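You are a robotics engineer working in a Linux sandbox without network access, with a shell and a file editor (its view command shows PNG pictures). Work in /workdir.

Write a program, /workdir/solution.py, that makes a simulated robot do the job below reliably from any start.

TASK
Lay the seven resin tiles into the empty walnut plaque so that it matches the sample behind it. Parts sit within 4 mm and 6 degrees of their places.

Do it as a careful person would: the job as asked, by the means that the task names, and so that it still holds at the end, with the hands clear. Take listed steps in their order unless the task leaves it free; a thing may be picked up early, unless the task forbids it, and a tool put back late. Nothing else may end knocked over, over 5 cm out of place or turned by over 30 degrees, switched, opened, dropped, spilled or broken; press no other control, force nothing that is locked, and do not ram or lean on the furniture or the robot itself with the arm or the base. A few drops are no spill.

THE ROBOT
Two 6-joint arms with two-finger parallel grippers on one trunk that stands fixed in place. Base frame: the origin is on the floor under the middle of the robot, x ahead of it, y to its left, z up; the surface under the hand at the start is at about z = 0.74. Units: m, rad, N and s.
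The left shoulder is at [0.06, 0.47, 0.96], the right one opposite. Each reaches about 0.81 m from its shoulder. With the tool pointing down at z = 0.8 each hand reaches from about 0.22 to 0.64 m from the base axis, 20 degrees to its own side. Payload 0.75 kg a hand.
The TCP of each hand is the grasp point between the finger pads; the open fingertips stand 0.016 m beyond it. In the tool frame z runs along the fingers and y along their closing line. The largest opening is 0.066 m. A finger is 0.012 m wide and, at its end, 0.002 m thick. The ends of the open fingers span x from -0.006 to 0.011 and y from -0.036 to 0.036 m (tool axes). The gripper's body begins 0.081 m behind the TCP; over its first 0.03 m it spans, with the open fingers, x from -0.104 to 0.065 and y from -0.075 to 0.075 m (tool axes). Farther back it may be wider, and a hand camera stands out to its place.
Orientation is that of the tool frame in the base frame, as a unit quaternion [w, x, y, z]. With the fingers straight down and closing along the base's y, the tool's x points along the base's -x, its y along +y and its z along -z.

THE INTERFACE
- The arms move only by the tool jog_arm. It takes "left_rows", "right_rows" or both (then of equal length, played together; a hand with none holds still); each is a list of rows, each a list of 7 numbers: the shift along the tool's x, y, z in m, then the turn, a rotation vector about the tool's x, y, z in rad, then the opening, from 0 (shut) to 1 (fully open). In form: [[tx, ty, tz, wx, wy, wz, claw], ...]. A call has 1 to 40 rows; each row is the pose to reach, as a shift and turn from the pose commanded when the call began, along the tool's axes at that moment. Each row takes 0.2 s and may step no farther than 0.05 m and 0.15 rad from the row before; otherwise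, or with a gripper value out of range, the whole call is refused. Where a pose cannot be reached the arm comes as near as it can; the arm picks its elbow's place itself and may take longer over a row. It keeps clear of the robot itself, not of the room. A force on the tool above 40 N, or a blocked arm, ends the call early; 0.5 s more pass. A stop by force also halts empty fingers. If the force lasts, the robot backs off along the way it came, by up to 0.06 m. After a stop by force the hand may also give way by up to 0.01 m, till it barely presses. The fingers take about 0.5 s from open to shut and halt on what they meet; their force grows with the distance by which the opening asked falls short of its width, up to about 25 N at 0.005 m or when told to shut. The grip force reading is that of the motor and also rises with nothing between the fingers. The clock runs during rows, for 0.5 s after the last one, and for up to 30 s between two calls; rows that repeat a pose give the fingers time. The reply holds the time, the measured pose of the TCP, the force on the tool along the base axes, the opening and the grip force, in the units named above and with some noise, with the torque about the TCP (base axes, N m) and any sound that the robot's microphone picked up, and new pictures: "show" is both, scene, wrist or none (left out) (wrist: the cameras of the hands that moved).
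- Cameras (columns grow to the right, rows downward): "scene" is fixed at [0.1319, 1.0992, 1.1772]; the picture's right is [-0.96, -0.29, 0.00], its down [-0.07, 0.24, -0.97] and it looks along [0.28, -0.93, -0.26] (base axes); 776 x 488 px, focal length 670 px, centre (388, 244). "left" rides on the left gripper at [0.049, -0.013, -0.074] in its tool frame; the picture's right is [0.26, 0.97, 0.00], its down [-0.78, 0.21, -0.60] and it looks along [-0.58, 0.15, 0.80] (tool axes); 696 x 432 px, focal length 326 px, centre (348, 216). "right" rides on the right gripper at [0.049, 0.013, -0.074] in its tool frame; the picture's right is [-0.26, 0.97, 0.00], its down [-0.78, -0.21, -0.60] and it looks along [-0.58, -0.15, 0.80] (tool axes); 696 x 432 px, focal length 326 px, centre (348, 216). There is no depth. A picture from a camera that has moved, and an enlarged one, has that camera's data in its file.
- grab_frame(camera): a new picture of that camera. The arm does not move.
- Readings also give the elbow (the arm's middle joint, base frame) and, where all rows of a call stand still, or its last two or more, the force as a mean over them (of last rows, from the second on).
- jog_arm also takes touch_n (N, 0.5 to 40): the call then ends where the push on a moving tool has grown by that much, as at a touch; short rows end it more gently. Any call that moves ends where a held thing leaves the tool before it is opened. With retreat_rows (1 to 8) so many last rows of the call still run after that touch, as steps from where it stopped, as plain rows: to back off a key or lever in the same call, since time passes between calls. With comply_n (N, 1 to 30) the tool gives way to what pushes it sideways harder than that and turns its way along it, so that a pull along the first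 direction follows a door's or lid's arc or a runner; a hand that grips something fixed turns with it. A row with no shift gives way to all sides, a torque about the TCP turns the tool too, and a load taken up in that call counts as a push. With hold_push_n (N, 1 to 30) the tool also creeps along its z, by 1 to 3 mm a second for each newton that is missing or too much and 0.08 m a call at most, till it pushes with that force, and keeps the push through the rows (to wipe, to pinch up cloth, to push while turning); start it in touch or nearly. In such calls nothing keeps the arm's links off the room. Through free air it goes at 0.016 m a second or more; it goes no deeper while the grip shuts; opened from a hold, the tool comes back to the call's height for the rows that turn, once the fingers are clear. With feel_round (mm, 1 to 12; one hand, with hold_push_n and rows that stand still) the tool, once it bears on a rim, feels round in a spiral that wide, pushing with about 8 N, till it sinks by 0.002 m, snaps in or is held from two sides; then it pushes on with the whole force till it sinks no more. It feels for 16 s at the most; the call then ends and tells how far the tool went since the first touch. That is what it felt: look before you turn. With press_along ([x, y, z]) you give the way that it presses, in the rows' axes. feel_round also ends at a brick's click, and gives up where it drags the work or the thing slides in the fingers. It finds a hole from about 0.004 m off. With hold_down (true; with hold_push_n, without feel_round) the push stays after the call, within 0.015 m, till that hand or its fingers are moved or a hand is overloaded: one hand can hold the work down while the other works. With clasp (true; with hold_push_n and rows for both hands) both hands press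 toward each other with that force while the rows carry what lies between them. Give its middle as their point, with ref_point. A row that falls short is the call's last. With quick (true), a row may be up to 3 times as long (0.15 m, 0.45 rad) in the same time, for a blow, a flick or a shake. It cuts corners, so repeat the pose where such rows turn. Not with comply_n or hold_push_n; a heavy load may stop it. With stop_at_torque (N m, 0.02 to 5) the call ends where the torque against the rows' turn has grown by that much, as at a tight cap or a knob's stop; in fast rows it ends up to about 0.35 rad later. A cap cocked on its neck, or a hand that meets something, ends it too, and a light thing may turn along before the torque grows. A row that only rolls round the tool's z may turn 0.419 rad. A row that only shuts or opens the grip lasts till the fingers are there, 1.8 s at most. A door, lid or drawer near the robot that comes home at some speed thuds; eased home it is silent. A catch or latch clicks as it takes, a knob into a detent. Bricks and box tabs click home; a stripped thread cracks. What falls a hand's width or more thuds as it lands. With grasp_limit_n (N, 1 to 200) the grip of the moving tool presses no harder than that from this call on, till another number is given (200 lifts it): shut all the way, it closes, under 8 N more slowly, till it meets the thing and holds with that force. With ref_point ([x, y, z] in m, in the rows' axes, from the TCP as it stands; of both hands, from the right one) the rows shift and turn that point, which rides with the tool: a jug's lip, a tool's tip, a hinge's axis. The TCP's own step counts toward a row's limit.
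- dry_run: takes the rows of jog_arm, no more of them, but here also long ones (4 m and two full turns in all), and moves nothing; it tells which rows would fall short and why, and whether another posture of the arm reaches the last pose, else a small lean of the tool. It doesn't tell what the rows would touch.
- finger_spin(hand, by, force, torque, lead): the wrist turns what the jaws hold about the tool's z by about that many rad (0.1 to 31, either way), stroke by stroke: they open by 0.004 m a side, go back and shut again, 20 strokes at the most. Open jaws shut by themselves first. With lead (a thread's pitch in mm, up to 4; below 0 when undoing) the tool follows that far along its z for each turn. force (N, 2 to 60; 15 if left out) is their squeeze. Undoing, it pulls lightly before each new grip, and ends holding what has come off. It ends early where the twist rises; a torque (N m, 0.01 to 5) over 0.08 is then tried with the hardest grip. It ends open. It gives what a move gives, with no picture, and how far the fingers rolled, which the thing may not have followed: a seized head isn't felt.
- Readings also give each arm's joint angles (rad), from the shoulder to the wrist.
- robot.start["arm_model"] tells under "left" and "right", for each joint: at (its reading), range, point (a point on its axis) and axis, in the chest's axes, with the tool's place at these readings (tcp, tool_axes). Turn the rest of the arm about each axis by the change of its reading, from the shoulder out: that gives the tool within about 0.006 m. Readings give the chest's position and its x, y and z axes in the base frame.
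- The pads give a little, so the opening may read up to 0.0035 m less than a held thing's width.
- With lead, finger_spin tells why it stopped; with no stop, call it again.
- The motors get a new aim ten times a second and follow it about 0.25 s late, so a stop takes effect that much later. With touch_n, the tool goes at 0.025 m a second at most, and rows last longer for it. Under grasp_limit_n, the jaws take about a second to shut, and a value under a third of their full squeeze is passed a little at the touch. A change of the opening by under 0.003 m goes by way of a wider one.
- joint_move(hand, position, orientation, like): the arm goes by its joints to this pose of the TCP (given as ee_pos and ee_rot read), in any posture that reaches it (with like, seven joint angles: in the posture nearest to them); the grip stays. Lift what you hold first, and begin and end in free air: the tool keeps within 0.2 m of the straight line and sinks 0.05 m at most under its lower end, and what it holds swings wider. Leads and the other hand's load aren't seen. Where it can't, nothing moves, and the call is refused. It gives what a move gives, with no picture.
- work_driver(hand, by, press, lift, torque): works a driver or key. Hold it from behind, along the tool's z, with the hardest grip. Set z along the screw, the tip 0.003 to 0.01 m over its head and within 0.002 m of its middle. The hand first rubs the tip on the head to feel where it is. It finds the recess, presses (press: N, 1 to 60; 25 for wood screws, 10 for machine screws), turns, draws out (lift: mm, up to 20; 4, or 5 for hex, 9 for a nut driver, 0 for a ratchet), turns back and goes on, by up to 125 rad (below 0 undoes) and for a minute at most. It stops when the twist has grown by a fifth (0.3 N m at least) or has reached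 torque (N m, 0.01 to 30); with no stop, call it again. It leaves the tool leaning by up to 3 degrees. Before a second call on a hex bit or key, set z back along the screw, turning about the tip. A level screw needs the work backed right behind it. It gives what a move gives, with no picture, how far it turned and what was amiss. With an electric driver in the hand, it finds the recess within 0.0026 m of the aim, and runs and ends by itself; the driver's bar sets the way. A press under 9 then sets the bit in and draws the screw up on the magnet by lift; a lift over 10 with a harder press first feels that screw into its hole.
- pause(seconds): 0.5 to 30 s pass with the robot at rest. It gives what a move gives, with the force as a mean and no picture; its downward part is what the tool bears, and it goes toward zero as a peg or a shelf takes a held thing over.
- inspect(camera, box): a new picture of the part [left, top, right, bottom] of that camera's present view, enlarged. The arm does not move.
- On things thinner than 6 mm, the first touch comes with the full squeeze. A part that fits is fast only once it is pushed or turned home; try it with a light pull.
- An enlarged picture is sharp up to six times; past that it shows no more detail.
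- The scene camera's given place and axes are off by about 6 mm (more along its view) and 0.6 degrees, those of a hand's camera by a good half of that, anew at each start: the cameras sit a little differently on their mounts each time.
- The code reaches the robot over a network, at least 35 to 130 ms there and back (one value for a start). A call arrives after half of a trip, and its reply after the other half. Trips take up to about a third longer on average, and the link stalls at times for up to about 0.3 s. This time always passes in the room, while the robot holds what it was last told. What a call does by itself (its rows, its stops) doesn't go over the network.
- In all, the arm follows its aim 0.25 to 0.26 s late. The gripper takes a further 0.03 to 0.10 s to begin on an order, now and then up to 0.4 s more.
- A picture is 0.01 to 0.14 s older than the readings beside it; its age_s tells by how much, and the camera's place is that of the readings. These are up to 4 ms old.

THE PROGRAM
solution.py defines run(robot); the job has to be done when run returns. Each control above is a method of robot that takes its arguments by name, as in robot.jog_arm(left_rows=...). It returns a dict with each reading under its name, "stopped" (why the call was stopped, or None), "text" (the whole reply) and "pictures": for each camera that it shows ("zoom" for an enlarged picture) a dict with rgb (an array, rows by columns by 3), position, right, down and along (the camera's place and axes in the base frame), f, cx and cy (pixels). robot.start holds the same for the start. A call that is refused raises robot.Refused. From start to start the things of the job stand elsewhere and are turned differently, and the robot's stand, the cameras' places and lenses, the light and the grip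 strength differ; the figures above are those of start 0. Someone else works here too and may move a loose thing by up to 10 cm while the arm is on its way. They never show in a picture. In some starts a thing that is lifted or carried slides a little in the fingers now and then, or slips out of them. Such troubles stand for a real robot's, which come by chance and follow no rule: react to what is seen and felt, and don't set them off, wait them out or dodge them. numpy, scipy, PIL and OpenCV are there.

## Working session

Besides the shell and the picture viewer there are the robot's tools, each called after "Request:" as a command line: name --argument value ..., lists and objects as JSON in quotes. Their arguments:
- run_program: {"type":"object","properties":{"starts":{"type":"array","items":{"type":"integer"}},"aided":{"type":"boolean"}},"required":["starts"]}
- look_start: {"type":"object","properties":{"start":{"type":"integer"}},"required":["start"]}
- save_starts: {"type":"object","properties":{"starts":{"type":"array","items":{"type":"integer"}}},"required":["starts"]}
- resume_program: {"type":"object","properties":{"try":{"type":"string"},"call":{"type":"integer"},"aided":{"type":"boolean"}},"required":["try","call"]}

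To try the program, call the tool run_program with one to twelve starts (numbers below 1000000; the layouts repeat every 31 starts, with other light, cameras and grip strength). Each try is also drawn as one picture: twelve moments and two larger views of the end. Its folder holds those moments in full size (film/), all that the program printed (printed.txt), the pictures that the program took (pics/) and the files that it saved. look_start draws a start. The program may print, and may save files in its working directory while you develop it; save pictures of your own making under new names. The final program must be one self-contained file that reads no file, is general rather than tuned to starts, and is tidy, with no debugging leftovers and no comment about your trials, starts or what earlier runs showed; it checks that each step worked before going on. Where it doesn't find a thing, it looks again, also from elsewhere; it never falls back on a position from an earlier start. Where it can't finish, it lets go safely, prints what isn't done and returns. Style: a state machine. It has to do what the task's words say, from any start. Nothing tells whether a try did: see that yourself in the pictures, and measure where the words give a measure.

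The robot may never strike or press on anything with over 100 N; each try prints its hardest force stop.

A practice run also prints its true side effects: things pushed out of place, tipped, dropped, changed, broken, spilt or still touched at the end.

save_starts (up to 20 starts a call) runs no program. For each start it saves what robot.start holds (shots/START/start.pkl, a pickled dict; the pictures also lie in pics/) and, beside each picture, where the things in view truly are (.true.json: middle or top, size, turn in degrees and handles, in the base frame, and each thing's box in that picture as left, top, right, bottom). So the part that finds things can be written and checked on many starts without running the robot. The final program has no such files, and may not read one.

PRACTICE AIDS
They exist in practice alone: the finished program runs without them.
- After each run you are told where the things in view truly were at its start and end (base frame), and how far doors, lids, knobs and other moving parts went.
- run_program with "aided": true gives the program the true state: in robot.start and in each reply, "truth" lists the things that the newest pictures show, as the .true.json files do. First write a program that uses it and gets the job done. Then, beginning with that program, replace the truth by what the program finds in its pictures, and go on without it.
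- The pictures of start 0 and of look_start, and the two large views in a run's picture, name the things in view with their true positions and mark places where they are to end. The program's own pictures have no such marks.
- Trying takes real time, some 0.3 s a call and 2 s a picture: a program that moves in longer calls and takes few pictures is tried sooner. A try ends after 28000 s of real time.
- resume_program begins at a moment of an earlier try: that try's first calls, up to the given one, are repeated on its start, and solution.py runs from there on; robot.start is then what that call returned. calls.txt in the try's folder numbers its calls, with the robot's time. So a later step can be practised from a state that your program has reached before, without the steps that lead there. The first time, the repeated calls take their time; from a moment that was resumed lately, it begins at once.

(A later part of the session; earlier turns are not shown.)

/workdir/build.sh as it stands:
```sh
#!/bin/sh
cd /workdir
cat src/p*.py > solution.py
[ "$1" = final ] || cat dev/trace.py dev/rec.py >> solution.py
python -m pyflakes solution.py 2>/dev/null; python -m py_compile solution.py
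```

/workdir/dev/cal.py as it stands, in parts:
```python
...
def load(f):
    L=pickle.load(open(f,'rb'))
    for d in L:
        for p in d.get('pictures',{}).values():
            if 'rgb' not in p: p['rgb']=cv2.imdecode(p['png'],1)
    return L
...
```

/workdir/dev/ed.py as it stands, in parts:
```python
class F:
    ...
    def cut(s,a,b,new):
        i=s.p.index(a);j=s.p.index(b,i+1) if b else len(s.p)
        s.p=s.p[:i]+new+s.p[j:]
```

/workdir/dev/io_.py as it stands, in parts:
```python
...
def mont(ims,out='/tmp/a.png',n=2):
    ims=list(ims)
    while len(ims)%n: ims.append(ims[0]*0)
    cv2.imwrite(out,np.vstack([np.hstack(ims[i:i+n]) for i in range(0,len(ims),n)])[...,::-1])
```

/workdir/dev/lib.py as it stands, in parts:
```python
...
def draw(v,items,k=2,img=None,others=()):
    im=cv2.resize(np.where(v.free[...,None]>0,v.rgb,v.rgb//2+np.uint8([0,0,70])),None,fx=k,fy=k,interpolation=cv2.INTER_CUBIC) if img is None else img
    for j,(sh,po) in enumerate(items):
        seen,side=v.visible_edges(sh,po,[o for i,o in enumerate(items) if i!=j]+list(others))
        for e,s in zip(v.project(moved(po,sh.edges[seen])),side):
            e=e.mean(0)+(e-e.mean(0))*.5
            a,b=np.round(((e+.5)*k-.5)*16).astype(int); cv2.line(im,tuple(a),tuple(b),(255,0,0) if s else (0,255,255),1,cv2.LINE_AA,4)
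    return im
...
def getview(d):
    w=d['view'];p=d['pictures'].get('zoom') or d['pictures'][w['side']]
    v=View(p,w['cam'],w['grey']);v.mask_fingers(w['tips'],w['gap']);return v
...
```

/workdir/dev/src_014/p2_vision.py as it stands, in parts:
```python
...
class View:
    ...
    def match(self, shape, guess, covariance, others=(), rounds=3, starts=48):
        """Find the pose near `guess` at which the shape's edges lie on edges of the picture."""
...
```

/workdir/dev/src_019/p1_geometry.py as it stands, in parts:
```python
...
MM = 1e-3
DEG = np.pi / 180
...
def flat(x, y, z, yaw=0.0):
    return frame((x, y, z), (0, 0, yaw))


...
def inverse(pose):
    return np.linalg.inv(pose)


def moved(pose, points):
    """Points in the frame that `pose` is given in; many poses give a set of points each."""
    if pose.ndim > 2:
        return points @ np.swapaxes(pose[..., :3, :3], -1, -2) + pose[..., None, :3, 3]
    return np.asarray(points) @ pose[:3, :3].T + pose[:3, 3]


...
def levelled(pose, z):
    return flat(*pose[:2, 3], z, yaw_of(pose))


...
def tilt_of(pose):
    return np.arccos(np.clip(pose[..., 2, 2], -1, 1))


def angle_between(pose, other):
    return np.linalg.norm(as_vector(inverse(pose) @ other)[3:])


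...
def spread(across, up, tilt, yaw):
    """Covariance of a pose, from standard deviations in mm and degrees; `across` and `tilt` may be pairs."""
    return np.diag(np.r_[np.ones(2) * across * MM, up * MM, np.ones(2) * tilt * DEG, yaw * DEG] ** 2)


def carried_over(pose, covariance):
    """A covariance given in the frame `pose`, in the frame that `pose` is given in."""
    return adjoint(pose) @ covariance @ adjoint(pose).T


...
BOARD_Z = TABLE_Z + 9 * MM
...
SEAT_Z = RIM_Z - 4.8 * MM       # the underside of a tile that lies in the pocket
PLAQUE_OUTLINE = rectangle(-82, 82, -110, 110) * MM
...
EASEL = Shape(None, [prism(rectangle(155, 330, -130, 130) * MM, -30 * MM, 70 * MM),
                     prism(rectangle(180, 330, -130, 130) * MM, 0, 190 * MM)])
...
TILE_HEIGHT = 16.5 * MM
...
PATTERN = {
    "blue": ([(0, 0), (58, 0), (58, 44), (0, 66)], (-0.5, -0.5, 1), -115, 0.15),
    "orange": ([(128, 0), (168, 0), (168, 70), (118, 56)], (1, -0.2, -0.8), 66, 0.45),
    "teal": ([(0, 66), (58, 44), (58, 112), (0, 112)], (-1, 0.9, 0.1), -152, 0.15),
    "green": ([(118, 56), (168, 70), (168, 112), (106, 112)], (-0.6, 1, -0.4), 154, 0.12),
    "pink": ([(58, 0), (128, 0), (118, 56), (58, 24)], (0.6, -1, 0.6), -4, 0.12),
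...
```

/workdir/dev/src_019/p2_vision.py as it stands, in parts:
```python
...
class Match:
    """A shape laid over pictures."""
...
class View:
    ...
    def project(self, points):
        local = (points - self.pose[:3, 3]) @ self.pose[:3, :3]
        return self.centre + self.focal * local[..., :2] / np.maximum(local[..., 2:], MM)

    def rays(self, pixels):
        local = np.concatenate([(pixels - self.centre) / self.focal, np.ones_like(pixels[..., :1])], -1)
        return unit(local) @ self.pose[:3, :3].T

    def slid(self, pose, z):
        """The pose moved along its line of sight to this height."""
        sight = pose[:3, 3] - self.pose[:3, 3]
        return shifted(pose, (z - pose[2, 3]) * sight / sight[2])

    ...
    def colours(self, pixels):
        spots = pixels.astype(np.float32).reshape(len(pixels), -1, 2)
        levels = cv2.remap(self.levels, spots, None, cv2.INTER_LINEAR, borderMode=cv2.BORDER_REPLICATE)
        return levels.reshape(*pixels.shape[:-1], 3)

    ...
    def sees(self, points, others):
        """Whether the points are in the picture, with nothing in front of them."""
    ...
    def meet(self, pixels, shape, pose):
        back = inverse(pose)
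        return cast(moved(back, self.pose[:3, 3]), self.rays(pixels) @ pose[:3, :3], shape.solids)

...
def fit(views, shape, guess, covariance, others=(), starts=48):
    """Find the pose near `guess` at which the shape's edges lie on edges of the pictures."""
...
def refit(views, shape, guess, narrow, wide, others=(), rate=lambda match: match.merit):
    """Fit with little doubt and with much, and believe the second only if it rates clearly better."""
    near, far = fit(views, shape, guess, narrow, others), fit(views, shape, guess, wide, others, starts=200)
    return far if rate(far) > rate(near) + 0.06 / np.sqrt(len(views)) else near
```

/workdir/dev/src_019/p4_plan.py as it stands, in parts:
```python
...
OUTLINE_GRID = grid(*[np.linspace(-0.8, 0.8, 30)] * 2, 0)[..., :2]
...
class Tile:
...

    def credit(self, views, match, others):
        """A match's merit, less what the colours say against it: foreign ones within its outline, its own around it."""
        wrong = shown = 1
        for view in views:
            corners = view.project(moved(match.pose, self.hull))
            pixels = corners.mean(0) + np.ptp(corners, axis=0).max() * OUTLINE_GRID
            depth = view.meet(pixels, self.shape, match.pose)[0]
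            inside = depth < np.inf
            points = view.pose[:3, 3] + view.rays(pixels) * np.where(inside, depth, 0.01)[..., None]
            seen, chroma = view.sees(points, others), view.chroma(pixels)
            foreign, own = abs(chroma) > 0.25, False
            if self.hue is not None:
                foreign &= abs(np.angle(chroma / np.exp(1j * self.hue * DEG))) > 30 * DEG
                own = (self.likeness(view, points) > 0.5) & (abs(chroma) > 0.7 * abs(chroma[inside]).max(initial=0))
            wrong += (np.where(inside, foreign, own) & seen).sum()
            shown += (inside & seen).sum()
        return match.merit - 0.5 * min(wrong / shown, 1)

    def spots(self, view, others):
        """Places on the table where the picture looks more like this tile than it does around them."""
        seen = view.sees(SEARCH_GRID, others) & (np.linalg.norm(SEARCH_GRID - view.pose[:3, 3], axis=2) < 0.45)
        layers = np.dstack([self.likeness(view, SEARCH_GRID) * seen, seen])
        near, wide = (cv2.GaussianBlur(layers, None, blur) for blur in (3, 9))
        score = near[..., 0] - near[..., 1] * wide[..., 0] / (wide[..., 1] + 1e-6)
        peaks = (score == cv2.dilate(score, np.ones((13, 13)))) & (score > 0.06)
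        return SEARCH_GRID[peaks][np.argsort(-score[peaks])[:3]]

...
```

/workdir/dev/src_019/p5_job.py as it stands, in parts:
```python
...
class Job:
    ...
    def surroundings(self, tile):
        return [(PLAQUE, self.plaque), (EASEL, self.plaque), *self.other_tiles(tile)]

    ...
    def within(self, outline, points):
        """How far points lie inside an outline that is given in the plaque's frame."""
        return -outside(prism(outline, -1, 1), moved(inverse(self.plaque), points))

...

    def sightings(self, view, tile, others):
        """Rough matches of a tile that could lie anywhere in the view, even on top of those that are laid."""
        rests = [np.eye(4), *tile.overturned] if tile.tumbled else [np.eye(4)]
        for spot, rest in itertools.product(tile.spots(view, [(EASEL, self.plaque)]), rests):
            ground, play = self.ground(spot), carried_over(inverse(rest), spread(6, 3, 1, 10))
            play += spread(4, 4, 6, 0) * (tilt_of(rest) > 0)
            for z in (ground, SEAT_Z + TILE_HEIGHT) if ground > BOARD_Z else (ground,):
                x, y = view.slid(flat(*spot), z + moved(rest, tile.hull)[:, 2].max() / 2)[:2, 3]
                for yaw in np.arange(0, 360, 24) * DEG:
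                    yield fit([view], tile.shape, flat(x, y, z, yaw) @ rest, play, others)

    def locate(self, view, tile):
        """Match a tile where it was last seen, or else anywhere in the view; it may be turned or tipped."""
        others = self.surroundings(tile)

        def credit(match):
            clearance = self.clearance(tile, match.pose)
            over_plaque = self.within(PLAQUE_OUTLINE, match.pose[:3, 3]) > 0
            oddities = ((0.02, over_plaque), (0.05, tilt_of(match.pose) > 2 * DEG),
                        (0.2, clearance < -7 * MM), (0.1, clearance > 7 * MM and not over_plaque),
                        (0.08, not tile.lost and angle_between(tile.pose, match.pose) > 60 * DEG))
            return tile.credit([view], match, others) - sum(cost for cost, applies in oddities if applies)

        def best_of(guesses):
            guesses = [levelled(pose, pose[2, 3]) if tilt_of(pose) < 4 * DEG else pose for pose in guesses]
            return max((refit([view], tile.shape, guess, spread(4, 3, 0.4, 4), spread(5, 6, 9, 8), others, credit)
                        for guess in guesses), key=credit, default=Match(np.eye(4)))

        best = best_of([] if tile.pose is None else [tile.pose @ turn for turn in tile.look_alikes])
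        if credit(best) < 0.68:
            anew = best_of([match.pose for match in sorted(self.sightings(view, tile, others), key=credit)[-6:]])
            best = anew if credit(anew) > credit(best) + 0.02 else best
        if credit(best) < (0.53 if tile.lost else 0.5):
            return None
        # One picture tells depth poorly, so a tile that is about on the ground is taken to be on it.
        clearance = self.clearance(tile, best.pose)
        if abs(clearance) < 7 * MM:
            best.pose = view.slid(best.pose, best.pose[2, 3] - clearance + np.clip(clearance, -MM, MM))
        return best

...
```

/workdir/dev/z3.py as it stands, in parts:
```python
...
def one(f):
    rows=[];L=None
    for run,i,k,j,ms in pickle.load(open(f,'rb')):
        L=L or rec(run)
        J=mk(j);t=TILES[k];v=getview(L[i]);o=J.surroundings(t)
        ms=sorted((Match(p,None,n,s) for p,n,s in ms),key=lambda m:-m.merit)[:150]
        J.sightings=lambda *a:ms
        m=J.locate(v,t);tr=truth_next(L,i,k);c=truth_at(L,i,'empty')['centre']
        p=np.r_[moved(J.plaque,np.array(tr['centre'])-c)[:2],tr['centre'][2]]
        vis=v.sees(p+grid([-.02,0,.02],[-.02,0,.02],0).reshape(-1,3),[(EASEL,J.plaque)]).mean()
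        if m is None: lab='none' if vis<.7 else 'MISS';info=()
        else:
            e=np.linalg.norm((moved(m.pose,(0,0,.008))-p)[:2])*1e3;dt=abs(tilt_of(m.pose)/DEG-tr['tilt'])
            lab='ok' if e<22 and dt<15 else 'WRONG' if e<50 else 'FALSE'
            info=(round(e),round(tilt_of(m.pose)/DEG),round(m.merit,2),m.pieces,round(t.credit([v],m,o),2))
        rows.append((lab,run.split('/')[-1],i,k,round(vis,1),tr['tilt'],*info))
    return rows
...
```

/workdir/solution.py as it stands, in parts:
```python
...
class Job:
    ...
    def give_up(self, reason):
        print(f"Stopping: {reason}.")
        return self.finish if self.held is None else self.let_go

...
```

```bash
cd /workdir/dev; cat ed.py; grep -n "def credit(self, views" -A16 src_018/p4_plan.py; python - <<'E'
from ed import F
with F(4) as f:
    f.cut('    def credit(self, views, match, others):','    def spots(','''    def credit(self, views, match, others):
        """A match's merit, less what the colours say against it: foreign ones in its outline, no change across it."""
        foreign = area = unchanged = outline = 1
        for view in views:
            corners = view.project(moved(match.pose, self.hull))
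            pixels = corners.mean(0) + np.ptp(corners, axis=0).max() * OUTLINE_GRID
            depth = view.meet(pixels, self.shape, match.pose)[0]
            inside = depth < np.inf
            seen = view.sees(view.pose[:3, 3] + view.rays(pixels) * np.where(inside, depth, 0.01)[..., None], others)
            chroma, level = view.chroma(pixels), np.log(view.colours(pixels).mean(-1) + 8)
            odd = abs(chroma) > 0.25
            if self.hue is not None:
                odd &= abs(np.angle(chroma / np.exp(1j * self.hue * DEG))) > 30 * DEG
            foreign, area = foreign + (odd & inside & seen).sum(), area + (inside & seen).sum()
            for a, b in (np.s_[2:], np.s_[:-2]), (np.s_[:, 2:], np.s_[:, :-2]):
                across = (inside[a] != inside[b]) & seen[a] & seen[b]
                change = abs(chroma[a] - chroma[b]) + 0.5 * abs(level[a] - level[b])
                unchanged, outline = unchanged + (across & (change < 0.2)).sum(), outline + across.sum()
        self.dbg = foreign / area, unchanged / outline
        return match.merit - 0.5 * (foreign / area + unchanged / outline)

''')
E
sed -i 's/round(t.credit(\[v\],m,o),2))$/round(t.credit([v],m,o),2),np.round(getattr(t,"dbg",0),2))/' z3.py
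cat >> z3.py <<'E'
    for k in PATTERN:
        a=np.array([[r[8],r[9],*r[11]] for r in rows if r[0]=='ok' and r[3]==k]);print(k,len(a),np.percentile(a,[0,10,50,90,100],axis=0).T.round(2).tolist())
    for r in sorted(rows):
        if r[0]=='ok' and r[5]>60: print(*r)
E
time python z3.py
```

```text
class F:
    def __init__(s,n):
        import glob
        s.n=glob.glob(f'/workdir/src/p{n}*.py')[0];s.p=open(s.n).read()
    def __enter__(s): return s
    def __exit__(s,t,*a):
        if t is None: open(s.n,'w').write(s.p)
    def r(s,a,b):
        assert s.p.count(a)==1,(s.p.count(a),a)
        s.p=s.p.replace(a,b)
    def cut(s,a,b,new):
        i=s.p.index(a);j=s.p.index(b,i+1) if b else len(s.p)
        s.p=s.p[:i]+new+s.p[j:]
77:    def credit(self, views, match, others):
78-        """A match's merit, less what speaks against it: a top face that is hidden or shows another colour."""
79-        points = moved(match.pose, self.face)
80-        chroma = np.concatenate([view.chroma(view.project(points))[view.sees(points, others)] for view in views])
81-        foreign = abs(chroma) > 0.25
82-        if self.hue is not None:
83-            foreign &= abs(np.angle(chroma / np.exp(1j * self.hue * DEG))) > 30 * DEG
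84-        return match.merit - 0.5 * (foreign.mean() if len(foreign) else 1)
85-
86-    def spots(self, view, others):
87-        """Places on the table where the picture looks more like this tile than it does around them."""
88-        seen = view.sees(SEARCH_GRID, others) & (np.linalg.norm(SEARCH_GRID - view.pose[:3, 3], axis=2) < 0.45)
89-        layers = np.dstack([self.likeness(view, SEARCH_GRID) * seen, seen])
90-        near, wide = (cv2.GaussianBlur(layers, None, blur) for blur in (3, 9))
91-        score = near[..., 0] - near[..., 1] * wide[..., 0] / (wide[..., 1] + 1e-6)
92-        peaks = (score == cv2.dilate(score, np.ones((13, 13)))) & (score > 0.06)
93-        return SEARCH_GRID[peaks][np.argsort(-score[peaks])[:3]]
Counter({'ok': 150, 'none': 81, 'MISS': 25, 'WRONG': 14, 'FALSE': 3})
FALSE 018_start128 108 orange 1.0 0 151 174 0.69 19 0.6 [0.03 0.14]
FALSE 018_start134 103 orange 0.0 0 173 79 0.75 23 0.62 [0.01 0.23]
FALSE 019_start10 125 orange 0.0 180 84 118 0.77 14 0.61 [0.2  0.11]
MISS 016_start112 144 teal 1.0 15
MISS 016_start114 213 green 0.8 9
MISS 016_start115 82 orange 1.0 0
MISS 016_start115 377 purple 1.0 161
MISS 016_start115 385 purple 1.0 161
MISS 016_start115 965 white 1.0 0
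MISS 016_start117 106 orange 1.0 5
MISS 018_start125 45 blue 1.0 10
MISS 018_start130 109 orange 0.9 22
MISS 018_start130 134 orange 1.0 33
MISS 018_start130 146 orange 1.0 33
MISS 018_start132 86 orange 1.0 0
MISS 018_start132 285 pink 1.0 80
MISS 018_start132 292 pink 1.0 80
MISS 018_start132 300 pink 0.8 80
MISS 018_start132 316 pink 1.0 80
MISS 018_start132 326 pink 1.0 80
MISS 018_start132 349 pink 1.0 80
MISS 018_start132 363 pink 1.0 80
MISS 018_start132 371 pink 1.0 80
MISS 018_start139 169 teal 1.0 9
MISS 018_start139 330 white 1.0 0
MISS 018_start146 318 white 1.0 0
MISS 019_start10 119 orange 0.8 180
MISS 019_start10 344 pink 1.0 163
WRONG 016_start111 42 blue 0.7 0 9 168 0.79 20 0.77 [0.01 0.04]
WRONG 016_start113 319 pink 1.0 25 9 0 0.59 44 0.53 [0.02 0.12]
WRONG 016_start114 444 white 1.0 0 15 169 0.79 35 0.71 [0.01 0.15]
WRONG 016_start115 878 pink 1.0 16 16 166 0.73 37 0.72 [0.02 0.01]
WRONG 016_start115 969 white 0.4 0 13 178 0.74 14 0.61 [0.01 0.24]
WRONG 016_start116 302 white 1.0 0 8 111 0.76 35 0.63 [0.01 0.24]
WRONG 016_start118 344 white 0.6 25 17 141 0.84 25 0.79 [0.01 0.09]
WRONG 018_start124 301 white 1.0 0 16 171 0.74 27 0.71 [0.01 0.06]
WRONG 018_start132 279 pink 1.0 80 26 80 0.75 43 0.64 [0.01 0.21]
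WRONG 018_start132 357 pink 1.0 80 23 79 0.75 43 0.67 [0.01 0.16]
WRONG 018_start134 246 pink 1.0 20 10 150 0.73 35 0.69 [0.01 0.06]
WRONG 018_start139 316 white 0.7 0 6 173 0.73 14 0.71 [0.01 0.04]
WRONG 018_start146 181 green 1.0 21 8 154 0.71 34 0.66 [0.03 0.07]
WRONG 018_start154 107 teal 1.0 0 10 139 0.74 40 0.71 [0.02 0.03]
blue 14 [[0.68, 0.71, 0.78, 0.86, 0.9], [19.0, 31.9, 43.5, 58.0, 61.0], [0.0, 0.01, 0.01, 0.01, 0.01], [0.01, 0.01, 0.01, 0.02, 0.03]]
orange 29 [[0.57, 0.63, 0.71, 0.83, 0.88], [29.0, 37.0, 46.0, 52.0, 54.0], [0.0, 0.0, 0.01, 0.01, 0.01], [0.01, 0.01, 0.02, 0.09, 0.19]]
teal 23 [[0.69, 0.74, 0.81, 0.86, 0.89], [29.0, 33.2, 43.0, 52.0, 53.0], [0.0, 0.0, 0.01, 0.01, 0.01], [0.01, 0.01, 0.02, 0.04, 0.06]]
green 18 [[0.65, 0.68, 0.78, 0.85, 0.89], [23.0, 26.8, 39.5, 47.3, 49.0], [0.0, 0.01, 0.02, 0.04, 0.05], [0.01, 0.01, 0.02, 0.05, 0.07]]
pink 19 [[0.67, 0.71, 0.78, 0.85, 0.88], [16.0, 31.4, 41.0, 50.4, 52.0], [0.01, 0.01, 0.01, 0.03, 0.11], [0.01, 0.01, 0.02, 0.15, 0.18]]
purple 23 [[0.61, 0.68, 0.77, 0.85, 0.87], [14.0, 21.0, 40.0, 46.8, 50.0], [0.01, 0.01, 0.01, 0.03, 0.03], [0.01, 0.01, 0.02, 0.07, 0.29]]
white 24 [[0.63, 0.64, 0.74, 0.84, 0.88], [7.0, 26.0, 35.0, 43.7, 47.0], [0.01, 0.01, 0.01, 0.03, 0.04], [0.01, 0.01, 0.05, 0.16, 0.33]]
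ok 016_start115 328 purple 0.9 121 5 123 0.76 14 0.74 [0.02 0.01]
ok 016_start115 329 purple 1.0 121 6 120 0.85 25 0.84 [0.01 0.01]
ok 016_start115 336 purple 1.0 121 5 121 0.73 32 0.72 [0.01 0.01]
ok 016_start115 883 purple 1.0 121 7 121 0.71 47 0.68 [0.01 0.04]
ok 016_start115 891 purple 1.0 121 7 121 0.71 50 0.69 [0.01 0.02]
ok 016_start115 904 purple 1.0 121 6 125 0.67 21 0.64 [0.01 0.07]
ok 018_start132 305 pink 1.0 80 7 79 0.78 52 0.7 [0.01 0.16]
ok 018_start132 320 pink 1.0 80 9 89 0.77 29 0.63 [0.11 0.18]
ok 018_start134 346 white 1.0 180 8 179 0.88 35 0.85 [0.01 0.04]
ok 018_start134 628 white 1.0 180 9 175 0.81 26 0.78 [0.01 0.04]
ok 019_start10 130 orange 1.0 180 4 175 0.69 37 0.67 [0.01 0.04]
ok 019_start3 66 blue 1.0 180 5 177 0.87 31 0.86 [0.01 0.02]
ok 019_start3 185 teal 1.0 180 5 179 0.8 29 0.79 [0.01 0.01]
ok 019_start3 317 pink 0.6 180 9 175 0.75 16 0.71 [0.03 0.05]
ok 019_start3 434 purple 0.9 180 7 176 0.83 28 0.8 [0.03 0.02]
ok 019_start3 525 white 1.0 180 10 179 0.85 26 0.85 [0.01 0.01]
real	1m9.021s
user	2m13.684s
sys	0m0.136s
```

```bash
cd /workdir/dev; python - <<'E'
from ed import F
with F(5) as f:
    f.cut('    def sightings(','        # One picture tells depth','''    def sightings(self, view, tile, rests, others):
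        """Rough matches of a tile that could lie anywhere in the view, even on top of those that are laid."""
        for spot, rest in itertools.product(tile.spots(view, [(EASEL, self.plaque)]), rests):
            ground, play = self.ground(spot), carried_over(inverse(rest), spread(6, 3, 1, 10))
            play += spread(4, 4, 6, 0) * (tilt_of(rest) > 0)
            for z in (ground, SEAT_Z + TILE_HEIGHT) if ground > BOARD_Z else (ground,):
                x, y = view.slid(flat(*spot), z + moved(rest, tile.hull)[:, 2].max() / 2)[:2, 3]
                for yaw in np.arange(0, 360, 24) * DEG:
                    yield fit([view], tile.shape, flat(x, y, z, yaw) @ rest, play, others)

    def locate(self, view, tile):
        """Match a tile where it was last seen, or else anywhere in the view; after a fall, any side may be up."""
        others = self.surroundings(tile)

        def credit(match):
            clearance = self.clearance(tile, match.pose)
            over_plaque = self.within(PLAQUE_OUTLINE, match.pose[:3, 3]) > 0
            oddities = ((0.02, over_plaque), (0.05, tilt_of(match.pose) > 2 * DEG),
                        (0.2, clearance < -7 * MM), (0.1, clearance > 7 * MM and not over_plaque),
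                        (0.08, not tile.lost and angle_between(tile.pose, match.pose) > 60 * DEG))
            return tile.credit([view], match, others) - sum(cost for cost, applies in oddities if applies)

        def best_of(guesses):
            guesses = [levelled(pose, pose[2, 3]) if tilt_of(pose) < 4 * DEG else pose for pose in guesses]
            return max((refit([view], tile.shape, guess, spread(4, 3, 0.4, 4), spread(5, 6, 9, 8), others, credit)
                        for guess in guesses), key=credit, default=Match(np.eye(4)))

        best = best_of([] if tile.pose is None else [tile.pose @ turn for turn in tile.look_alikes])
        for rests, margin in ([np.eye(4)], 0.02), (tile.overturned if tile.tumbled else [], 0.12):
            if credit(best) < 0.68:
                sightings = sorted(self.sightings(view, tile, rests, others), key=credit)
                anew = best_of([match.pose for match in sightings[-6:]])
                best = anew if credit(anew) > max(credit(best), 0.48) + margin else best
        if credit(best) < (0.52 if tile.lost else 0.48):
            return None
''')
E
sed -i 's/ms=sorted((Match(p,None,n,s) for p,n,s in ms),key=lambda m:-m.merit)\[:150\]/ms=sorted((Match(p,None,n,s) for p,n,s in ms),key=lambda m:-m.merit);t.tumbled=True/; s/J.sightings=lambda \*a:ms/J.sightings=lambda v,t,r,o:[m for m in ms if (tilt_of(m.pose)>.5)==(len(r)>1)][:120]/' z3.py; time python z3.py
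```

```text
Counter({'ok': 156, 'none': 83, 'MISS': 27, 'WRONG': 7})
MISS 016_start115 82 orange 1.0 0
MISS 016_start115 377 purple 1.0 161
MISS 016_start115 385 purple 1.0 161
MISS 016_start115 904 purple 1.0 121
MISS 016_start115 965 white 1.0 0
MISS 016_start117 106 orange 1.0 5
MISS 018_start125 45 blue 1.0 10
MISS 018_start128 108 orange 1.0 0
MISS 018_start130 134 orange 1.0 33
MISS 018_start130 146 orange 1.0 33
MISS 018_start132 86 orange 1.0 0
MISS 018_start132 279 pink 1.0 80
MISS 018_start132 285 pink 1.0 80
MISS 018_start132 292 pink 1.0 80
MISS 018_start132 300 pink 0.8 80
MISS 018_start132 305 pink 1.0 80
MISS 018_start132 316 pink 1.0 80
MISS 018_start132 320 pink 1.0 80
MISS 018_start132 326 pink 1.0 80
MISS 018_start132 349 pink 1.0 80
MISS 018_start132 363 pink 1.0 80
MISS 018_start132 371 pink 1.0 80
MISS 018_start139 169 teal 1.0 9
MISS 018_start139 330 white 1.0 0
MISS 018_start146 318 white 1.0 0
MISS 019_start10 119 orange 0.8 180
MISS 019_start10 344 pink 1.0 163
WRONG 016_start111 42 blue 0.7 0 9 168 0.79 20 0.77 [0.01 0.04]
WRONG 016_start113 319 pink 1.0 25 9 0 0.59 44 0.53 [0.02 0.12]
WRONG 016_start114 444 white 1.0 0 15 169 0.79 35 0.71 [0.01 0.15]
WRONG 016_start118 344 white 0.6 25 17 141 0.84 25 0.79 [0.01 0.09]
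WRONG 018_start132 357 pink 1.0 80 23 79 0.75 43 0.67 [0.01 0.16]
WRONG 018_start134 246 pink 1.0 20 10 150 0.73 35 0.69 [0.01 0.06]
WRONG 018_start134 628 white 1.0 180 10 6 0.7 35 0.67 [0.01 0.05]
blue 14 [[0.68, 0.71, 0.78, 0.86, 0.9], [19.0, 31.9, 43.5, 58.0, 61.0], [0.0, 0.01, 0.01, 0.01, 0.01], [0.01, 0.01, 0.01, 0.02, 0.03]]
orange 30 [[0.57, 0.65, 0.73, 0.83, 0.88], [29.0, 37.0, 46.0, 52.0, 54.0], [0.0, 0.0, 0.01, 0.01, 0.01], [0.01, 0.01, 0.02, 0.09, 0.19]]
teal 25 [[0.63, 0.73, 0.81, 0.86, 0.89], [29.0, 33.4, 43.0, 52.0, 53.0], [0.0, 0.0, 0.01, 0.01, 0.01], [0.01, 0.01, 0.02, 0.05, 0.06]]
green 20 [[0.6, 0.68, 0.76, 0.85, 0.89], [23.0, 27.6, 39.5, 48.1, 49.0], [0.0, 0.01, 0.02, 0.04, 0.05], [0.01, 0.01, 0.02, 0.05, 0.12]]
pink 18 [[0.67, 0.71, 0.78, 0.87, 0.88], [16.0, 32.7, 40.0, 47.9, 52.0], [0.01, 0.01, 0.01, 0.02, 0.03], [0.01, 0.01, 0.01, 0.07, 0.15]]
purple 22 [[0.61, 0.71, 0.78, 0.85, 0.87], [14.0, 21.4, 40.0, 46.9, 50.0], [0.01, 0.01, 0.01, 0.03, 0.03], [0.01, 0.01, 0.02, 0.05, 0.29]]
white 27 [[0.6, 0.63, 0.73, 0.83, 0.88], [7.0, 24.8, 35.0, 43.4, 47.0], [0.01, 0.01, 0.01, 0.03, 0.04], [0.01, 0.01, 0.07, 0.23, 0.33]]
ok 016_start115 328 purple 0.9 121 5 123 0.76 14 0.74 [0.02 0.01]
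ok 016_start115 329 purple 1.0 121 6 120 0.85 25 0.84 [0.01 0.01]
ok 016_start115 336 purple 1.0 121 5 121 0.73 32 0.72 [0.01 0.01]
ok 016_start115 883 purple 1.0 121 7 121 0.71 47 0.68 [0.01 0.04]
ok 016_start115 891 purple 1.0 121 7 121 0.71 50 0.69 [0.01 0.02]
ok 018_start134 346 white 1.0 180 8 179 0.88 35 0.85 [0.01 0.04]
ok 019_start10 130 orange 1.0 180 4 175 0.69 37 0.67 [0.01 0.04]
ok 019_start3 66 blue 1.0 180 5 177 0.87 31 0.86 [0.01 0.02]
ok 019_start3 185 teal 1.0 180 5 179 0.8 29 0.79 [0.01 0.01]
ok 019_start3 317 pink 0.6 180 9 175 0.75 16 0.71 [0.03 0.05]
ok 019_start3 434 purple 0.9 180 7 176 0.83 28 0.8 [0.03 0.02]
ok 019_start3 525 white 1.0 180 10 179 0.85 26 0.85 [0.01 0.01]
real	1m18.521s
user	2m30.012s
sys	0m0.176s
```

```bash
cd /workdir/dev; cat > z4.py <<'E'
from z3 import *
run=sys.argv[1];L=rec(run);ims=[]
for _,i,k,j,ms in sorted(pickle.load(open(f'/tmp/z2_{run}.pkl','rb')),key=lambda r:r[1]):
    if str(i) not in sys.argv[2:]: continue
    J=mk(j);t=TILES[k];v=getview(L[i]);o=J.surroundings(t)
    cr=lambda m:t.credit([v],m,o)
    ms=sorted((Match(p,None,n,s) for p,n,s in ms),key=lambda m:-m.merit)[:120]
    ms=[refit([v],t.shape,m.pose,spread(4, 3, 0.4, 4), spread(5, 6, 9, 8), o,cr) for m in sorted(ms,key=cr)[-6:]]
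    m=max(ms,key=cr);print(i,round(m.merit,2),m.pieces,round(cr(m),2),np.round(t.dbg,2),round(tilt_of(m.pose)/DEG),round(J.clearance(t,m.pose)*1e3),V6(m.pose))
    c=(v.project(m.pose[:3,3])*3).astype(int);im=np.pad(draw(v,[(t.shape,m.pose)],3,others=o),((200,200),(200,200),(0,0)))
    ims.append(im[c[1]:c[1]+400,c[0]:c[0]+400])
mont(ims,n=4)
E
python z4.py 018_start132 279 285 292 305 320 349 357 363
```

```text
279 0.76 42 0.65 [0.02 0.19] 79 12 [386.23 -85.8  771.05 -11.81  79.97 -34.76]
285 0.74 42 0.64 [0.02 0.17] 79 13 [387.18 -79.47 771.21 -11.21  80.15 -34.66]
292 0.64 28 0.52 [0.01 0.25] 80 -8 [385.83 -89.15 765.8   62.92  57.48  60.37]
305 0.78 52 0.7 [0.01 0.16] 79 11 [385.42 -74.7  768.69 -10.33  80.11 -34.18]
320 0.77 29 0.63 [0.09 0.2 ] 89 -4 [390.21 -87.05 770.66  71.15  61.77  55.37]
349 0.55 51 0.36 [0.06 0.31] 84 -6 [401.4  -86.49 767.8   71.79 -56.91 -73.78]
357 0.79 42 0.73 [0.02 0.1 ] 79 13 [386.37 -85.27 771.14 -11.47  79.86 -34.69]
363 0.7 32 0.61 [0.02 0.16] 80 11 [387.71 -79.05 769.42 -10.95  80.56 -34.47]
```

View /tmp/a.png

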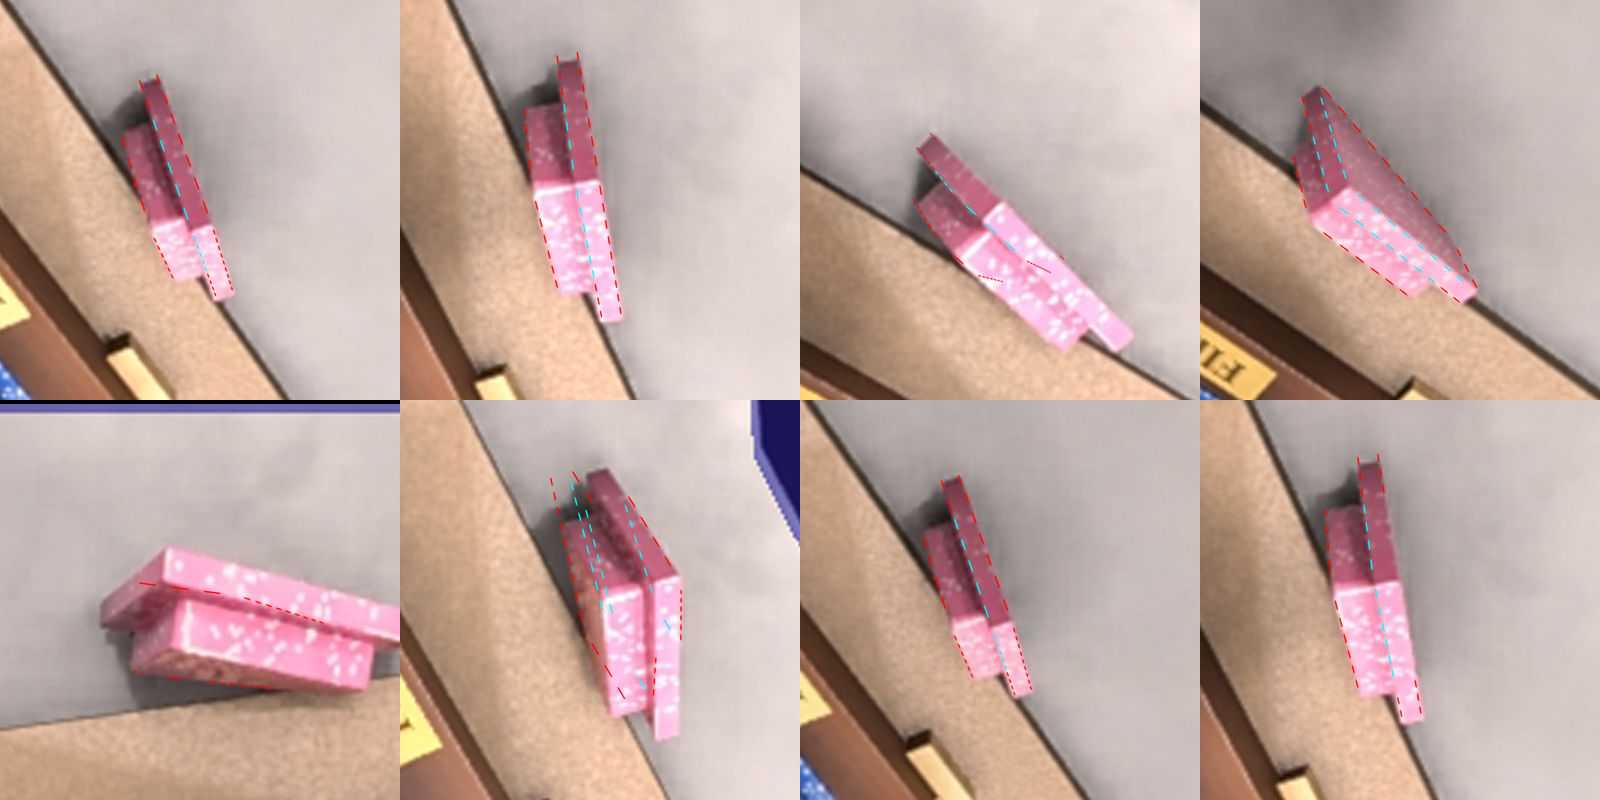

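```bash
cd /workdir/dev; python - <<'E'
from ed import F
with F(5) as f:
    f.r('''            clearance = self.clearance(tile, match.pose)
            over_plaque''','''            afloat = self.clearance(tile, match.pose) / depth_doubt(match.pose)
            over_plaque''')
    f.r('''(0.2, clearance < -7 * MM), (0.1, clearance > 7 * MM and not over_plaque),''','''(0.2, afloat < -1), (0.1, afloat > 1 and not over_plaque),''')
    f.r('''        others = self.surroundings(tile)

        def credit(match):
            afloat''','''        others = self.surroundings(tile)

        def depth_doubt(pose):
            return (7 + 9 * np.sin(tilt_of(pose)) ** 2) * MM

        def credit(match):
            afloat''')
    f.r('if abs(clearance) < 7 * MM:','if abs(clearance) < depth_doubt(best.pose):')
    f.r('tile.tumbled, tile.attempts = tile.pose is not None, tile.attempts + 1','tile.tumbled, tile.attempts = self.searches > 0, tile.attempts + 1')
E
cat > resume.py <<'E'


_run2 = run


class _Resumed:
    def __init__(self, robot):
        self._r, self.Refused = robot, robot.Refused
        self.start = dict(robot.pause(seconds=0.5))
        self.start['pictures'] = {c: robot.grab_frame(camera=c)['pictures'][c] for c in ('left', 'right')}

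    def __getattr__(self, name):
        return getattr(self._r, name)


def run(robot):
    _run2(_Resumed(robot))
E
grep -n "" ../runs/018_start132/calls.txt | sed -n '266,282p' | cut -c1-140; cd ..; ./build.sh; cat dev/resume.py >> solution.py; cd dev; python z3.py | grep -v "^[a-z]*e [0-9]"
```

```text
266:266 674.0 s jog_arm
267:267 675.7 s jog_arm
268:268 677.9 s jog_arm
269:269 680.6 s jog_arm
270:270 682.4 s jog_arm
271:271 683.3 s joint_move
272:272 685.9 s jog_arm
273:273 689.4 s jog_arm
274:274 691.9 s jog_arm
275:275 694.5 s jog_arm
276:276 698.2 s jog_arm
277:277 700.7 s jog_arm
278:278 703.9 s jog_arm
279:279 707.8 s jog_arm
280:280 711.3 s jog_arm
281:281 714.4 s jog_arm
282:282 717.9 s jog_arm
Counter({'ok': 157, 'none': 83, 'MISS': 25, 'WRONG': 8})
MISS 016_start115 82 orange 1.0 0
MISS 016_start115 377 purple 1.0 161
MISS 016_start115 385 purple 1.0 161
MISS 016_start115 904 purple 1.0 121
MISS 016_start115 965 white 1.0 0
MISS 016_start117 106 orange 1.0 5
MISS 018_start125 45 blue 1.0 10
MISS 018_start128 108 orange 1.0 0
MISS 018_start130 134 orange 1.0 33
MISS 018_start130 146 orange 1.0 33
MISS 018_start132 86 orange 1.0 0
MISS 018_start132 285 pink 1.0 80
MISS 018_start132 292 pink 1.0 80
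MISS 018_start132 300 pink 0.8 80
MISS 018_start132 316 pink 1.0 80
MISS 018_start132 320 pink 1.0 80
MISS 018_start132 326 pink 1.0 80
MISS 018_start132 349 pink 1.0 80
MISS 018_start132 363 pink 1.0 80
MISS 018_start132 371 pink 1.0 80
MISS 018_start139 169 teal 1.0 9
MISS 018_start139 330 white 1.0 0
MISS 018_start146 318 white 1.0 0
MISS 019_start10 119 orange 0.8 180
MISS 019_start10 344 pink 1.0 163
WRONG 016_start111 42 blue 0.7 0 9 168 0.79 20 0.77 [0.01 0.04]
WRONG 016_start113 319 pink 1.0 25 9 0 0.59 44 0.53 [0.02 0.12]
WRONG 016_start114 444 white 1.0 0 15 169 0.79 35 0.71 [0.01 0.15]
WRONG 016_start116 302 white 1.0 0 8 120 0.84 26 0.65 [0.01 0.36]
WRONG 016_start118 344 white 0.6 25 17 141 0.84 25 0.79 [0.01 0.09]
WRONG 016_start123 319 white 1.0 0 14 113 0.84 26 0.68 [0.01 0.31]
WRONG 018_start134 246 pink 1.0 20 10 150 0.73 35 0.69 [0.01 0.06]
WRONG 018_start134 628 white 1.0 180 10 6 0.7 35 0.67 [0.01 0.05]
teal 25 [[0.63, 0.73, 0.81, 0.86, 0.89], [29.0, 33.4, 43.0, 52.0, 53.0], [0.0, 0.0, 0.01, 0.01, 0.01], [0.01, 0.01, 0.02, 0.05, 0.06]]
green 20 [[0.6, 0.68, 0.76, 0.85, 0.89], [23.0, 27.6, 39.5, 48.1, 49.0], [0.0, 0.01, 0.02, 0.04, 0.05], [0.01, 0.01, 0.02, 0.05, 0.12]]
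pink 21 [[0.67, 0.71, 0.78, 0.87, 0.88], [16.0, 33.0, 41.0, 50.0, 52.0], [0.01, 0.01, 0.01, 0.02, 0.03], [0.01, 0.01, 0.02, 0.15, 0.23]]
ok 016_start115 328 purple 0.9 121 5 123 0.76 14 0.74 [0.02 0.01]
ok 016_start115 329 purple 1.0 121 6 120 0.85 25 0.84 [0.01 0.01]
ok 016_start115 336 purple 1.0 121 5 121 0.73 32 0.72 [0.01 0.01]
ok 016_start115 883 purple 1.0 121 7 121 0.71 47 0.68 [0.01 0.04]
ok 016_start115 891 purple 1.0 121 7 121 0.71 50 0.69 [0.01 0.02]
ok 018_start132 279 pink 1.0 80 2 79 0.76 42 0.63 [0.02 0.23]
ok 018_start132 305 pink 1.0 80 6 79 0.78 52 0.68 [0.01 0.2 ]
ok 018_start132 357 pink 1.0 80 3 79 0.79 42 0.7 [0.02 0.15]
ok 018_start134 346 white 1.0 180 8 179 0.88 35 0.85 [0.01 0.04]
ok 019_start10 130 orange 1.0 180 4 175 0.69 37 0.67 [0.01 0.04]
ok 019_start3 66 blue 1.0 180 5 177 0.87 31 0.86 [0.01 0.02]
ok 019_start3 185 teal 1.0 180 5 179 0.8 29 0.79 [0.01 0.01]
ok 019_start3 317 pink 0.6 180 9 175 0.75 16 0.71 [0.03 0.05]
ok 019_start3 434 purple 0.9 180 7 176 0.83 28 0.8 [0.03 0.02]
ok 019_start3 525 white 1.0 180 10 179 0.85 26 0.85 [0.01 0.01]
```

```bash
cd /workdir/dev; python - <<'E'
from ed import F
with F(5) as f:
    f.r('''        return self.give_up("no grip reaches the tiles that are left")
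''','''        # No grip reaches these tiles as they were seen, so they are looked at again from another side.
        for tile in waiting:
            tile.lost, tile.seated, tile.attempts = True, False, tile.attempts + 4
        return self.search
''')
E
cd ..; ./build.sh; cat dev/resume.py >> solution.py
```

```text
(no output)
```

Request:
resume_program --try "018_start132" --call 272 --aided true

```text
start 132: the program ran to its end; ended at 1350 s after 212 calls; force stops 0; side effects: none; picture: runs/020_start132/film.png
truly, at the start (base frame, m): green inlay tile middle [0.458, 0.089, 0.758], turned -60.0 degrees; pink inlay tile middle [0.486, 0.189, 0.758], turned -165.0 degrees; orange inlay tile middle [0.559, 0.084, 0.758], turned 137.0 degrees; white inlay tile middle [0.598, 0.183, 0.758], turned -50.0 degrees; teal inlay tile middle [0.468, -0.305, 0.758], turned -170.0 degrees; purple inlay tile middle [0.605, -0.513, 0.749], turned 22.0 degrees; blue inlay tile middle [0.587, -0.319, 0.758], turned -55.0 degrees; empty walnut plaque middle [0.532, -0.11, 0.758], turned -90.0 degrees
truly, at the end (base frame, m): green inlay tile middle [0.561, -0.163, 0.771], turned -90.0 degrees; pink inlay tile middle [0.504, -0.119, 0.771], turned -91.0 degrees; orange inlay tile middle [0.511, -0.169, 0.771], turned -90.0 degrees; white inlay tile middle [0.534, -0.112, 0.771], turned -91.0 degrees; teal inlay tile middle [0.555, -0.054, 0.771], turned -90.0 degrees; purple inlay tile middle [0.561, -0.114, 0.771], turned -90.0 degrees; blue inlay tile middle [0.509, -0.054, 0.771], turned -90.0 degrees; empty walnut plaque middle [0.533, -0.11, 0.758], turned -90.0 degrees
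All seven tiles are in place.
```

```bash
cd /workdir; cut -c1-190 runs/020_start132/out.txt | head -50
```

```text
#1-4 693s prepare>find_plaque
#5-32 792s find_plaque>read_sample
#33-35 801s read_sample>search
#36-92 1062s search>inspect lost ['pink']
#93-97 1071s inspect>plan bl(-0.8,1.0,-0.1) or(-0.9,-0.8,-0.2) te(0.7,0.5,-0.2) gr(0.7,-0.8,-0.1)
#98-97 1071s plan>approach == purple right FINAL c5.8 h12 l12 w36.2 room 1.6 seated False
#98-99 1078s approach>grasp at 610.6 -507.4 740.4 0.1 0.1 112.7 tilt 0
#100-103 1085s grasp>lift gap 36.0 held 1.0 0.2 0.6 0.1 -0.1 -0.1
#104-104 1087s lift>carry gap 36.0 held 1.0 0.2 0.6 0.1 -0.6 0.1
#105-107 1098s carry>insert gap 36.0 held 3.0 0.6 0.5 -1.0 3.7 -1.4
#108-111 1106s insert>slide rel 0.4 0.9 1.5 0.2 -0.1 0.1
#112-114 1112s slide>release off 1.6 -0.3 0.8 0.5 -0.0 0.1
#115-116 1114s release>withdraw
#117-118 1120s withdraw>inspect
#119-123 1130s inspect>plan bl(-0.8,0.9,-0.0) or(-0.8,-1.0,-0.2) te(0.7,1.2,0.2) gr(0.8,-1.0,0.0) pu(0.5,-0.4,-0.5)
#124-123 1130s plan>approach == white left stop c6.2 h-118 l12 w32.2 room 2.4 seated False
#124-126 1141s approach>grasp at 596.9 191.3 748.7 0.1 0.0 40.5 tilt 0
#127-129 1146s grasp>lift gap 31.8 held 0.0 0.0 -0.6 -0.2 -0.0 0.1
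#130-130 1149s lift>carry gap 31.8 held 0.4 0.5 -0.7 0.0 -0.1 0.1
#131-132 1154s carry>put_down gap 31.8 held 0.6 0.6 -0.9 0.1 -0.3 -0.4
#133-135 1160s put_down>release rel 1.5 -3.1 0.6 -0.7 -0.3 0.1
#136-137 1162s release>withdraw
#138-139 1168s withdraw>plan
#140-139 1168s plan>approach == white right FINAL c3.1 h62 l6 w32.2 room 2.4 seated False
#140-143 1179s approach>grasp at 353.3 -42.2 741.0 -0.0 0.1 15.5 tilt 0
#144-148 1188s grasp>lift gap 32.0 held 0.0 0.0 -0.5 0.1 -0.1 -0.0
#149-149 1190s lift>carry gap 32.0 held 0.2 -0.1 -0.8 -0.8 0.1 0.2
#150-150 1194s carry>insert gap 32.0 held 0.1 -0.3 -1.3 -0.1 -0.3 0.1
#151-153 1200s insert>slide rel 0.8 1.3 2.3 0.3 -0.3 0.0
#154-154 1202s slide>release off 0.2 1.1 0.0 -0.0 0.0 -0.2
#155-156 1204s release>withdraw
#157-158 1210s withdraw>inspect
#159-163 1220s inspect>plan bl(-0.6,1.3,0.0) or(-0.8,-0.9,-0.3) te(0.7,1.1,0.4) gr(0.8,-1.0,-0.1) pu(0.7,-0.3,-0.5) wh(0.4,1.4,-0.1)
#164-163 1220s plan>search
#164-170 1248s search>plan lost [] white at 539.9 -102.3 761.8 0.0 -0.0 0.4 tilt 0
#171-170 1248s plan>approach == pink right RIGHT c8.5 h-62 l-0 w16.5 room 1.6 seated False
#171-171 1255s approach>grasp at 392.9 -72.0 757.6 -10.2 80.1 -33.3 tilt 79
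#172-174 1264s grasp>lift gap 17.0 held 0.3 0.5 -0.0 -0.0 0.1 0.0
#175-175 1267s lift>carry gap 17.0 held -1.9 -2.9 -0.6 0.5 0.9 -2.8
#176-176 1270s carry>tip_over gap 17.0 held -2.1 -2.7 -0.6 0.2 0.9 -2.6
#177-180 1280s tip_over>search
#181-184 1291s search>plan lost [] pink at 348.6 28.2 740.0 -0.0 0.0 -14.7 tilt 0
#185-184 1291s plan>approach == pink right FINAL c4.3 h10 l-0 w52.6 room 1.6 seated False
#185-189 1305s approach>grasp at 348.3 27.9 739.8 0.1 -0.1 -14.4 tilt 0
#190-192 1310s grasp>lift gap 52.0 held -0.2 -0.0 -0.8 0.1 -0.1 -0.2
#193-193 1313s lift>carry gap 52.0 held 0.6 0.1 0.1 0.2 -0.6 -0.1
#194-194 1316s carry>insert gap 52.0 held -1.6 -0.2 -0.6 -0.1 0.8 1.1
#195-197 1323s insert>slide rel -0.1 -0.4 1.7 0.1 -0.2 -0.0
#198-199 1327s slide>release off -0.1 -0.5 1.5 0.1 -0.5 -0.0
#200-201 1329s release>withdraw
```

```bash
cd /workdir/dev; cp -r ../src src_020; (time python x3.py '01[568]_*') 2>&1 | cut -c1-130 | tail -50
```

```text
016_start115 676 purple False True False 99.532 0.777 163.0 |new LOST |old far
016_start115 688 pink False True False 0.369 0.771 0.0 |new LOST |old 
016_start115 688 purple False True False 100.474 0.777 163.0 |new LOST |old far
016_start115 702 pink False True False 2.466 0.771 0.0 |new LOST |old 
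016_start115 702 purple False True False 98.684 0.777 163.0 |new LOST |old far
016_start115 716 pink False True False 1.372 0.771 0.0 |new LOST |old 
016_start115 716 purple False True False 98.242 0.777 163.0 |new LOST |old far
016_start115 730 purple False True False 98.941 0.777 163.0 |new LOST |old far
016_start115 744 pink False True False 2.58 0.771 0.0 |new LOST |old 
016_start115 744 purple False True False 99.193 0.777 164.0 |new LOST |old far
016_start115 758 pink False True False 1.136 0.771 0.0 |new LOST |old 
016_start115 758 purple False True False 97.603 0.777 164.0 |new LOST |old far
016_start115 822 purple False True False 91.353 0.757 121.0 |new LOST |old far
016_start115 822 pink False True False 53.546 0.78 20.0 |new LOST |old LOST
016_start115 822 teal False True False 1.112 0.771 0.0 |new LOST |old 
016_start115 834 purple False True False 103.814 0.757 121.0 |new LOST |old far
016_start115 834 pink False True False 13.808 0.78 20.0 |new LOST |old far
016_start115 834 teal False True False 0.118 0.771 0.0 |new LOST |old 
016_start115 847 purple False True False 103.025 0.757 121.0 |new LOST |old far
016_start115 847 pink False True False 14.567 0.779 18.0 |new LOST |old far
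016_start115 862 purple False True False 109.565 0.757 121.0 |new LOST |old far
016_start115 862 pink False True False 16.721 0.78 19.0 |new LOST |old LOST
016_start115 862 teal False True False 0.333 0.771 0.0 |new LOST |old 
016_start115 867 purple False True False 98.017 0.757 121.0 |new LOST |old far
016_start115 882 purple False True False 97.997 0.757 121.0 |new LOST |old LOST
016_start117 111 orange False False False 0.432 0.774 5.0 |new  |old seat
016_start118 386 blue False True False 0.745 0.771 0.0 |new LOST |old 
016_start118 386 white False False False 0.855 0.789 0.0 |new  |old LOST
016_start118 413 blue False True False 1.277 0.771 0.0 |new LOST |old 
016_start118 413 white False False False 0.778 0.789 0.0 |new  |old LOST
016_start118 418 white False False False 0.731 0.789 0.0 |new  |old LOST
016_start118 423 white False False False 0.623 0.789 0.0 |new  |old LOST
016_start119 235 blue True False True 0.953 0.771 0.0 |new  |old seat
016_start119 235 pink False False False 0.318 0.789 0.0 |new  |old far
016_start119 249 blue False True False 5.701 0.771 0.0 |new LOST |old 
016_start120 256 blue True False True 0.479 0.771 0.0 |new  |old LOST
016_start120 256 pink False True False 18.029 0.789 0.0 |new LOST |old LOST
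016_start120 261 blue False True False 38.741 0.771 0.0 |new LOST |old far
016_start120 288 teal False True False 0.869 0.771 0.0 |new LOST |old 
016_start120 288 blue False True False 45.668 0.771 0.0 |new LOST |old far
016_start120 306 teal False True False 92.85 0.769 16.0 |new LOST |old LOST
016_start120 468 white False False False 0.868 0.789 0.0 |new  |old LOST
018_start132 336 pink False True False 57.926 0.754 80.0 |new LOST |old LOST
018_start132 416 pink False True False 57.926 0.754 80.0 |new LOST |old LOST
018_start132 470 pink False True False 57.926 0.754 80.0 |new LOST |old LOST
018_start146 345 green False False False 1.467 0.771 0.0 |new seat |old seat

real	4m30.258s
user	8m45.179s
sys	0m1.100s
```

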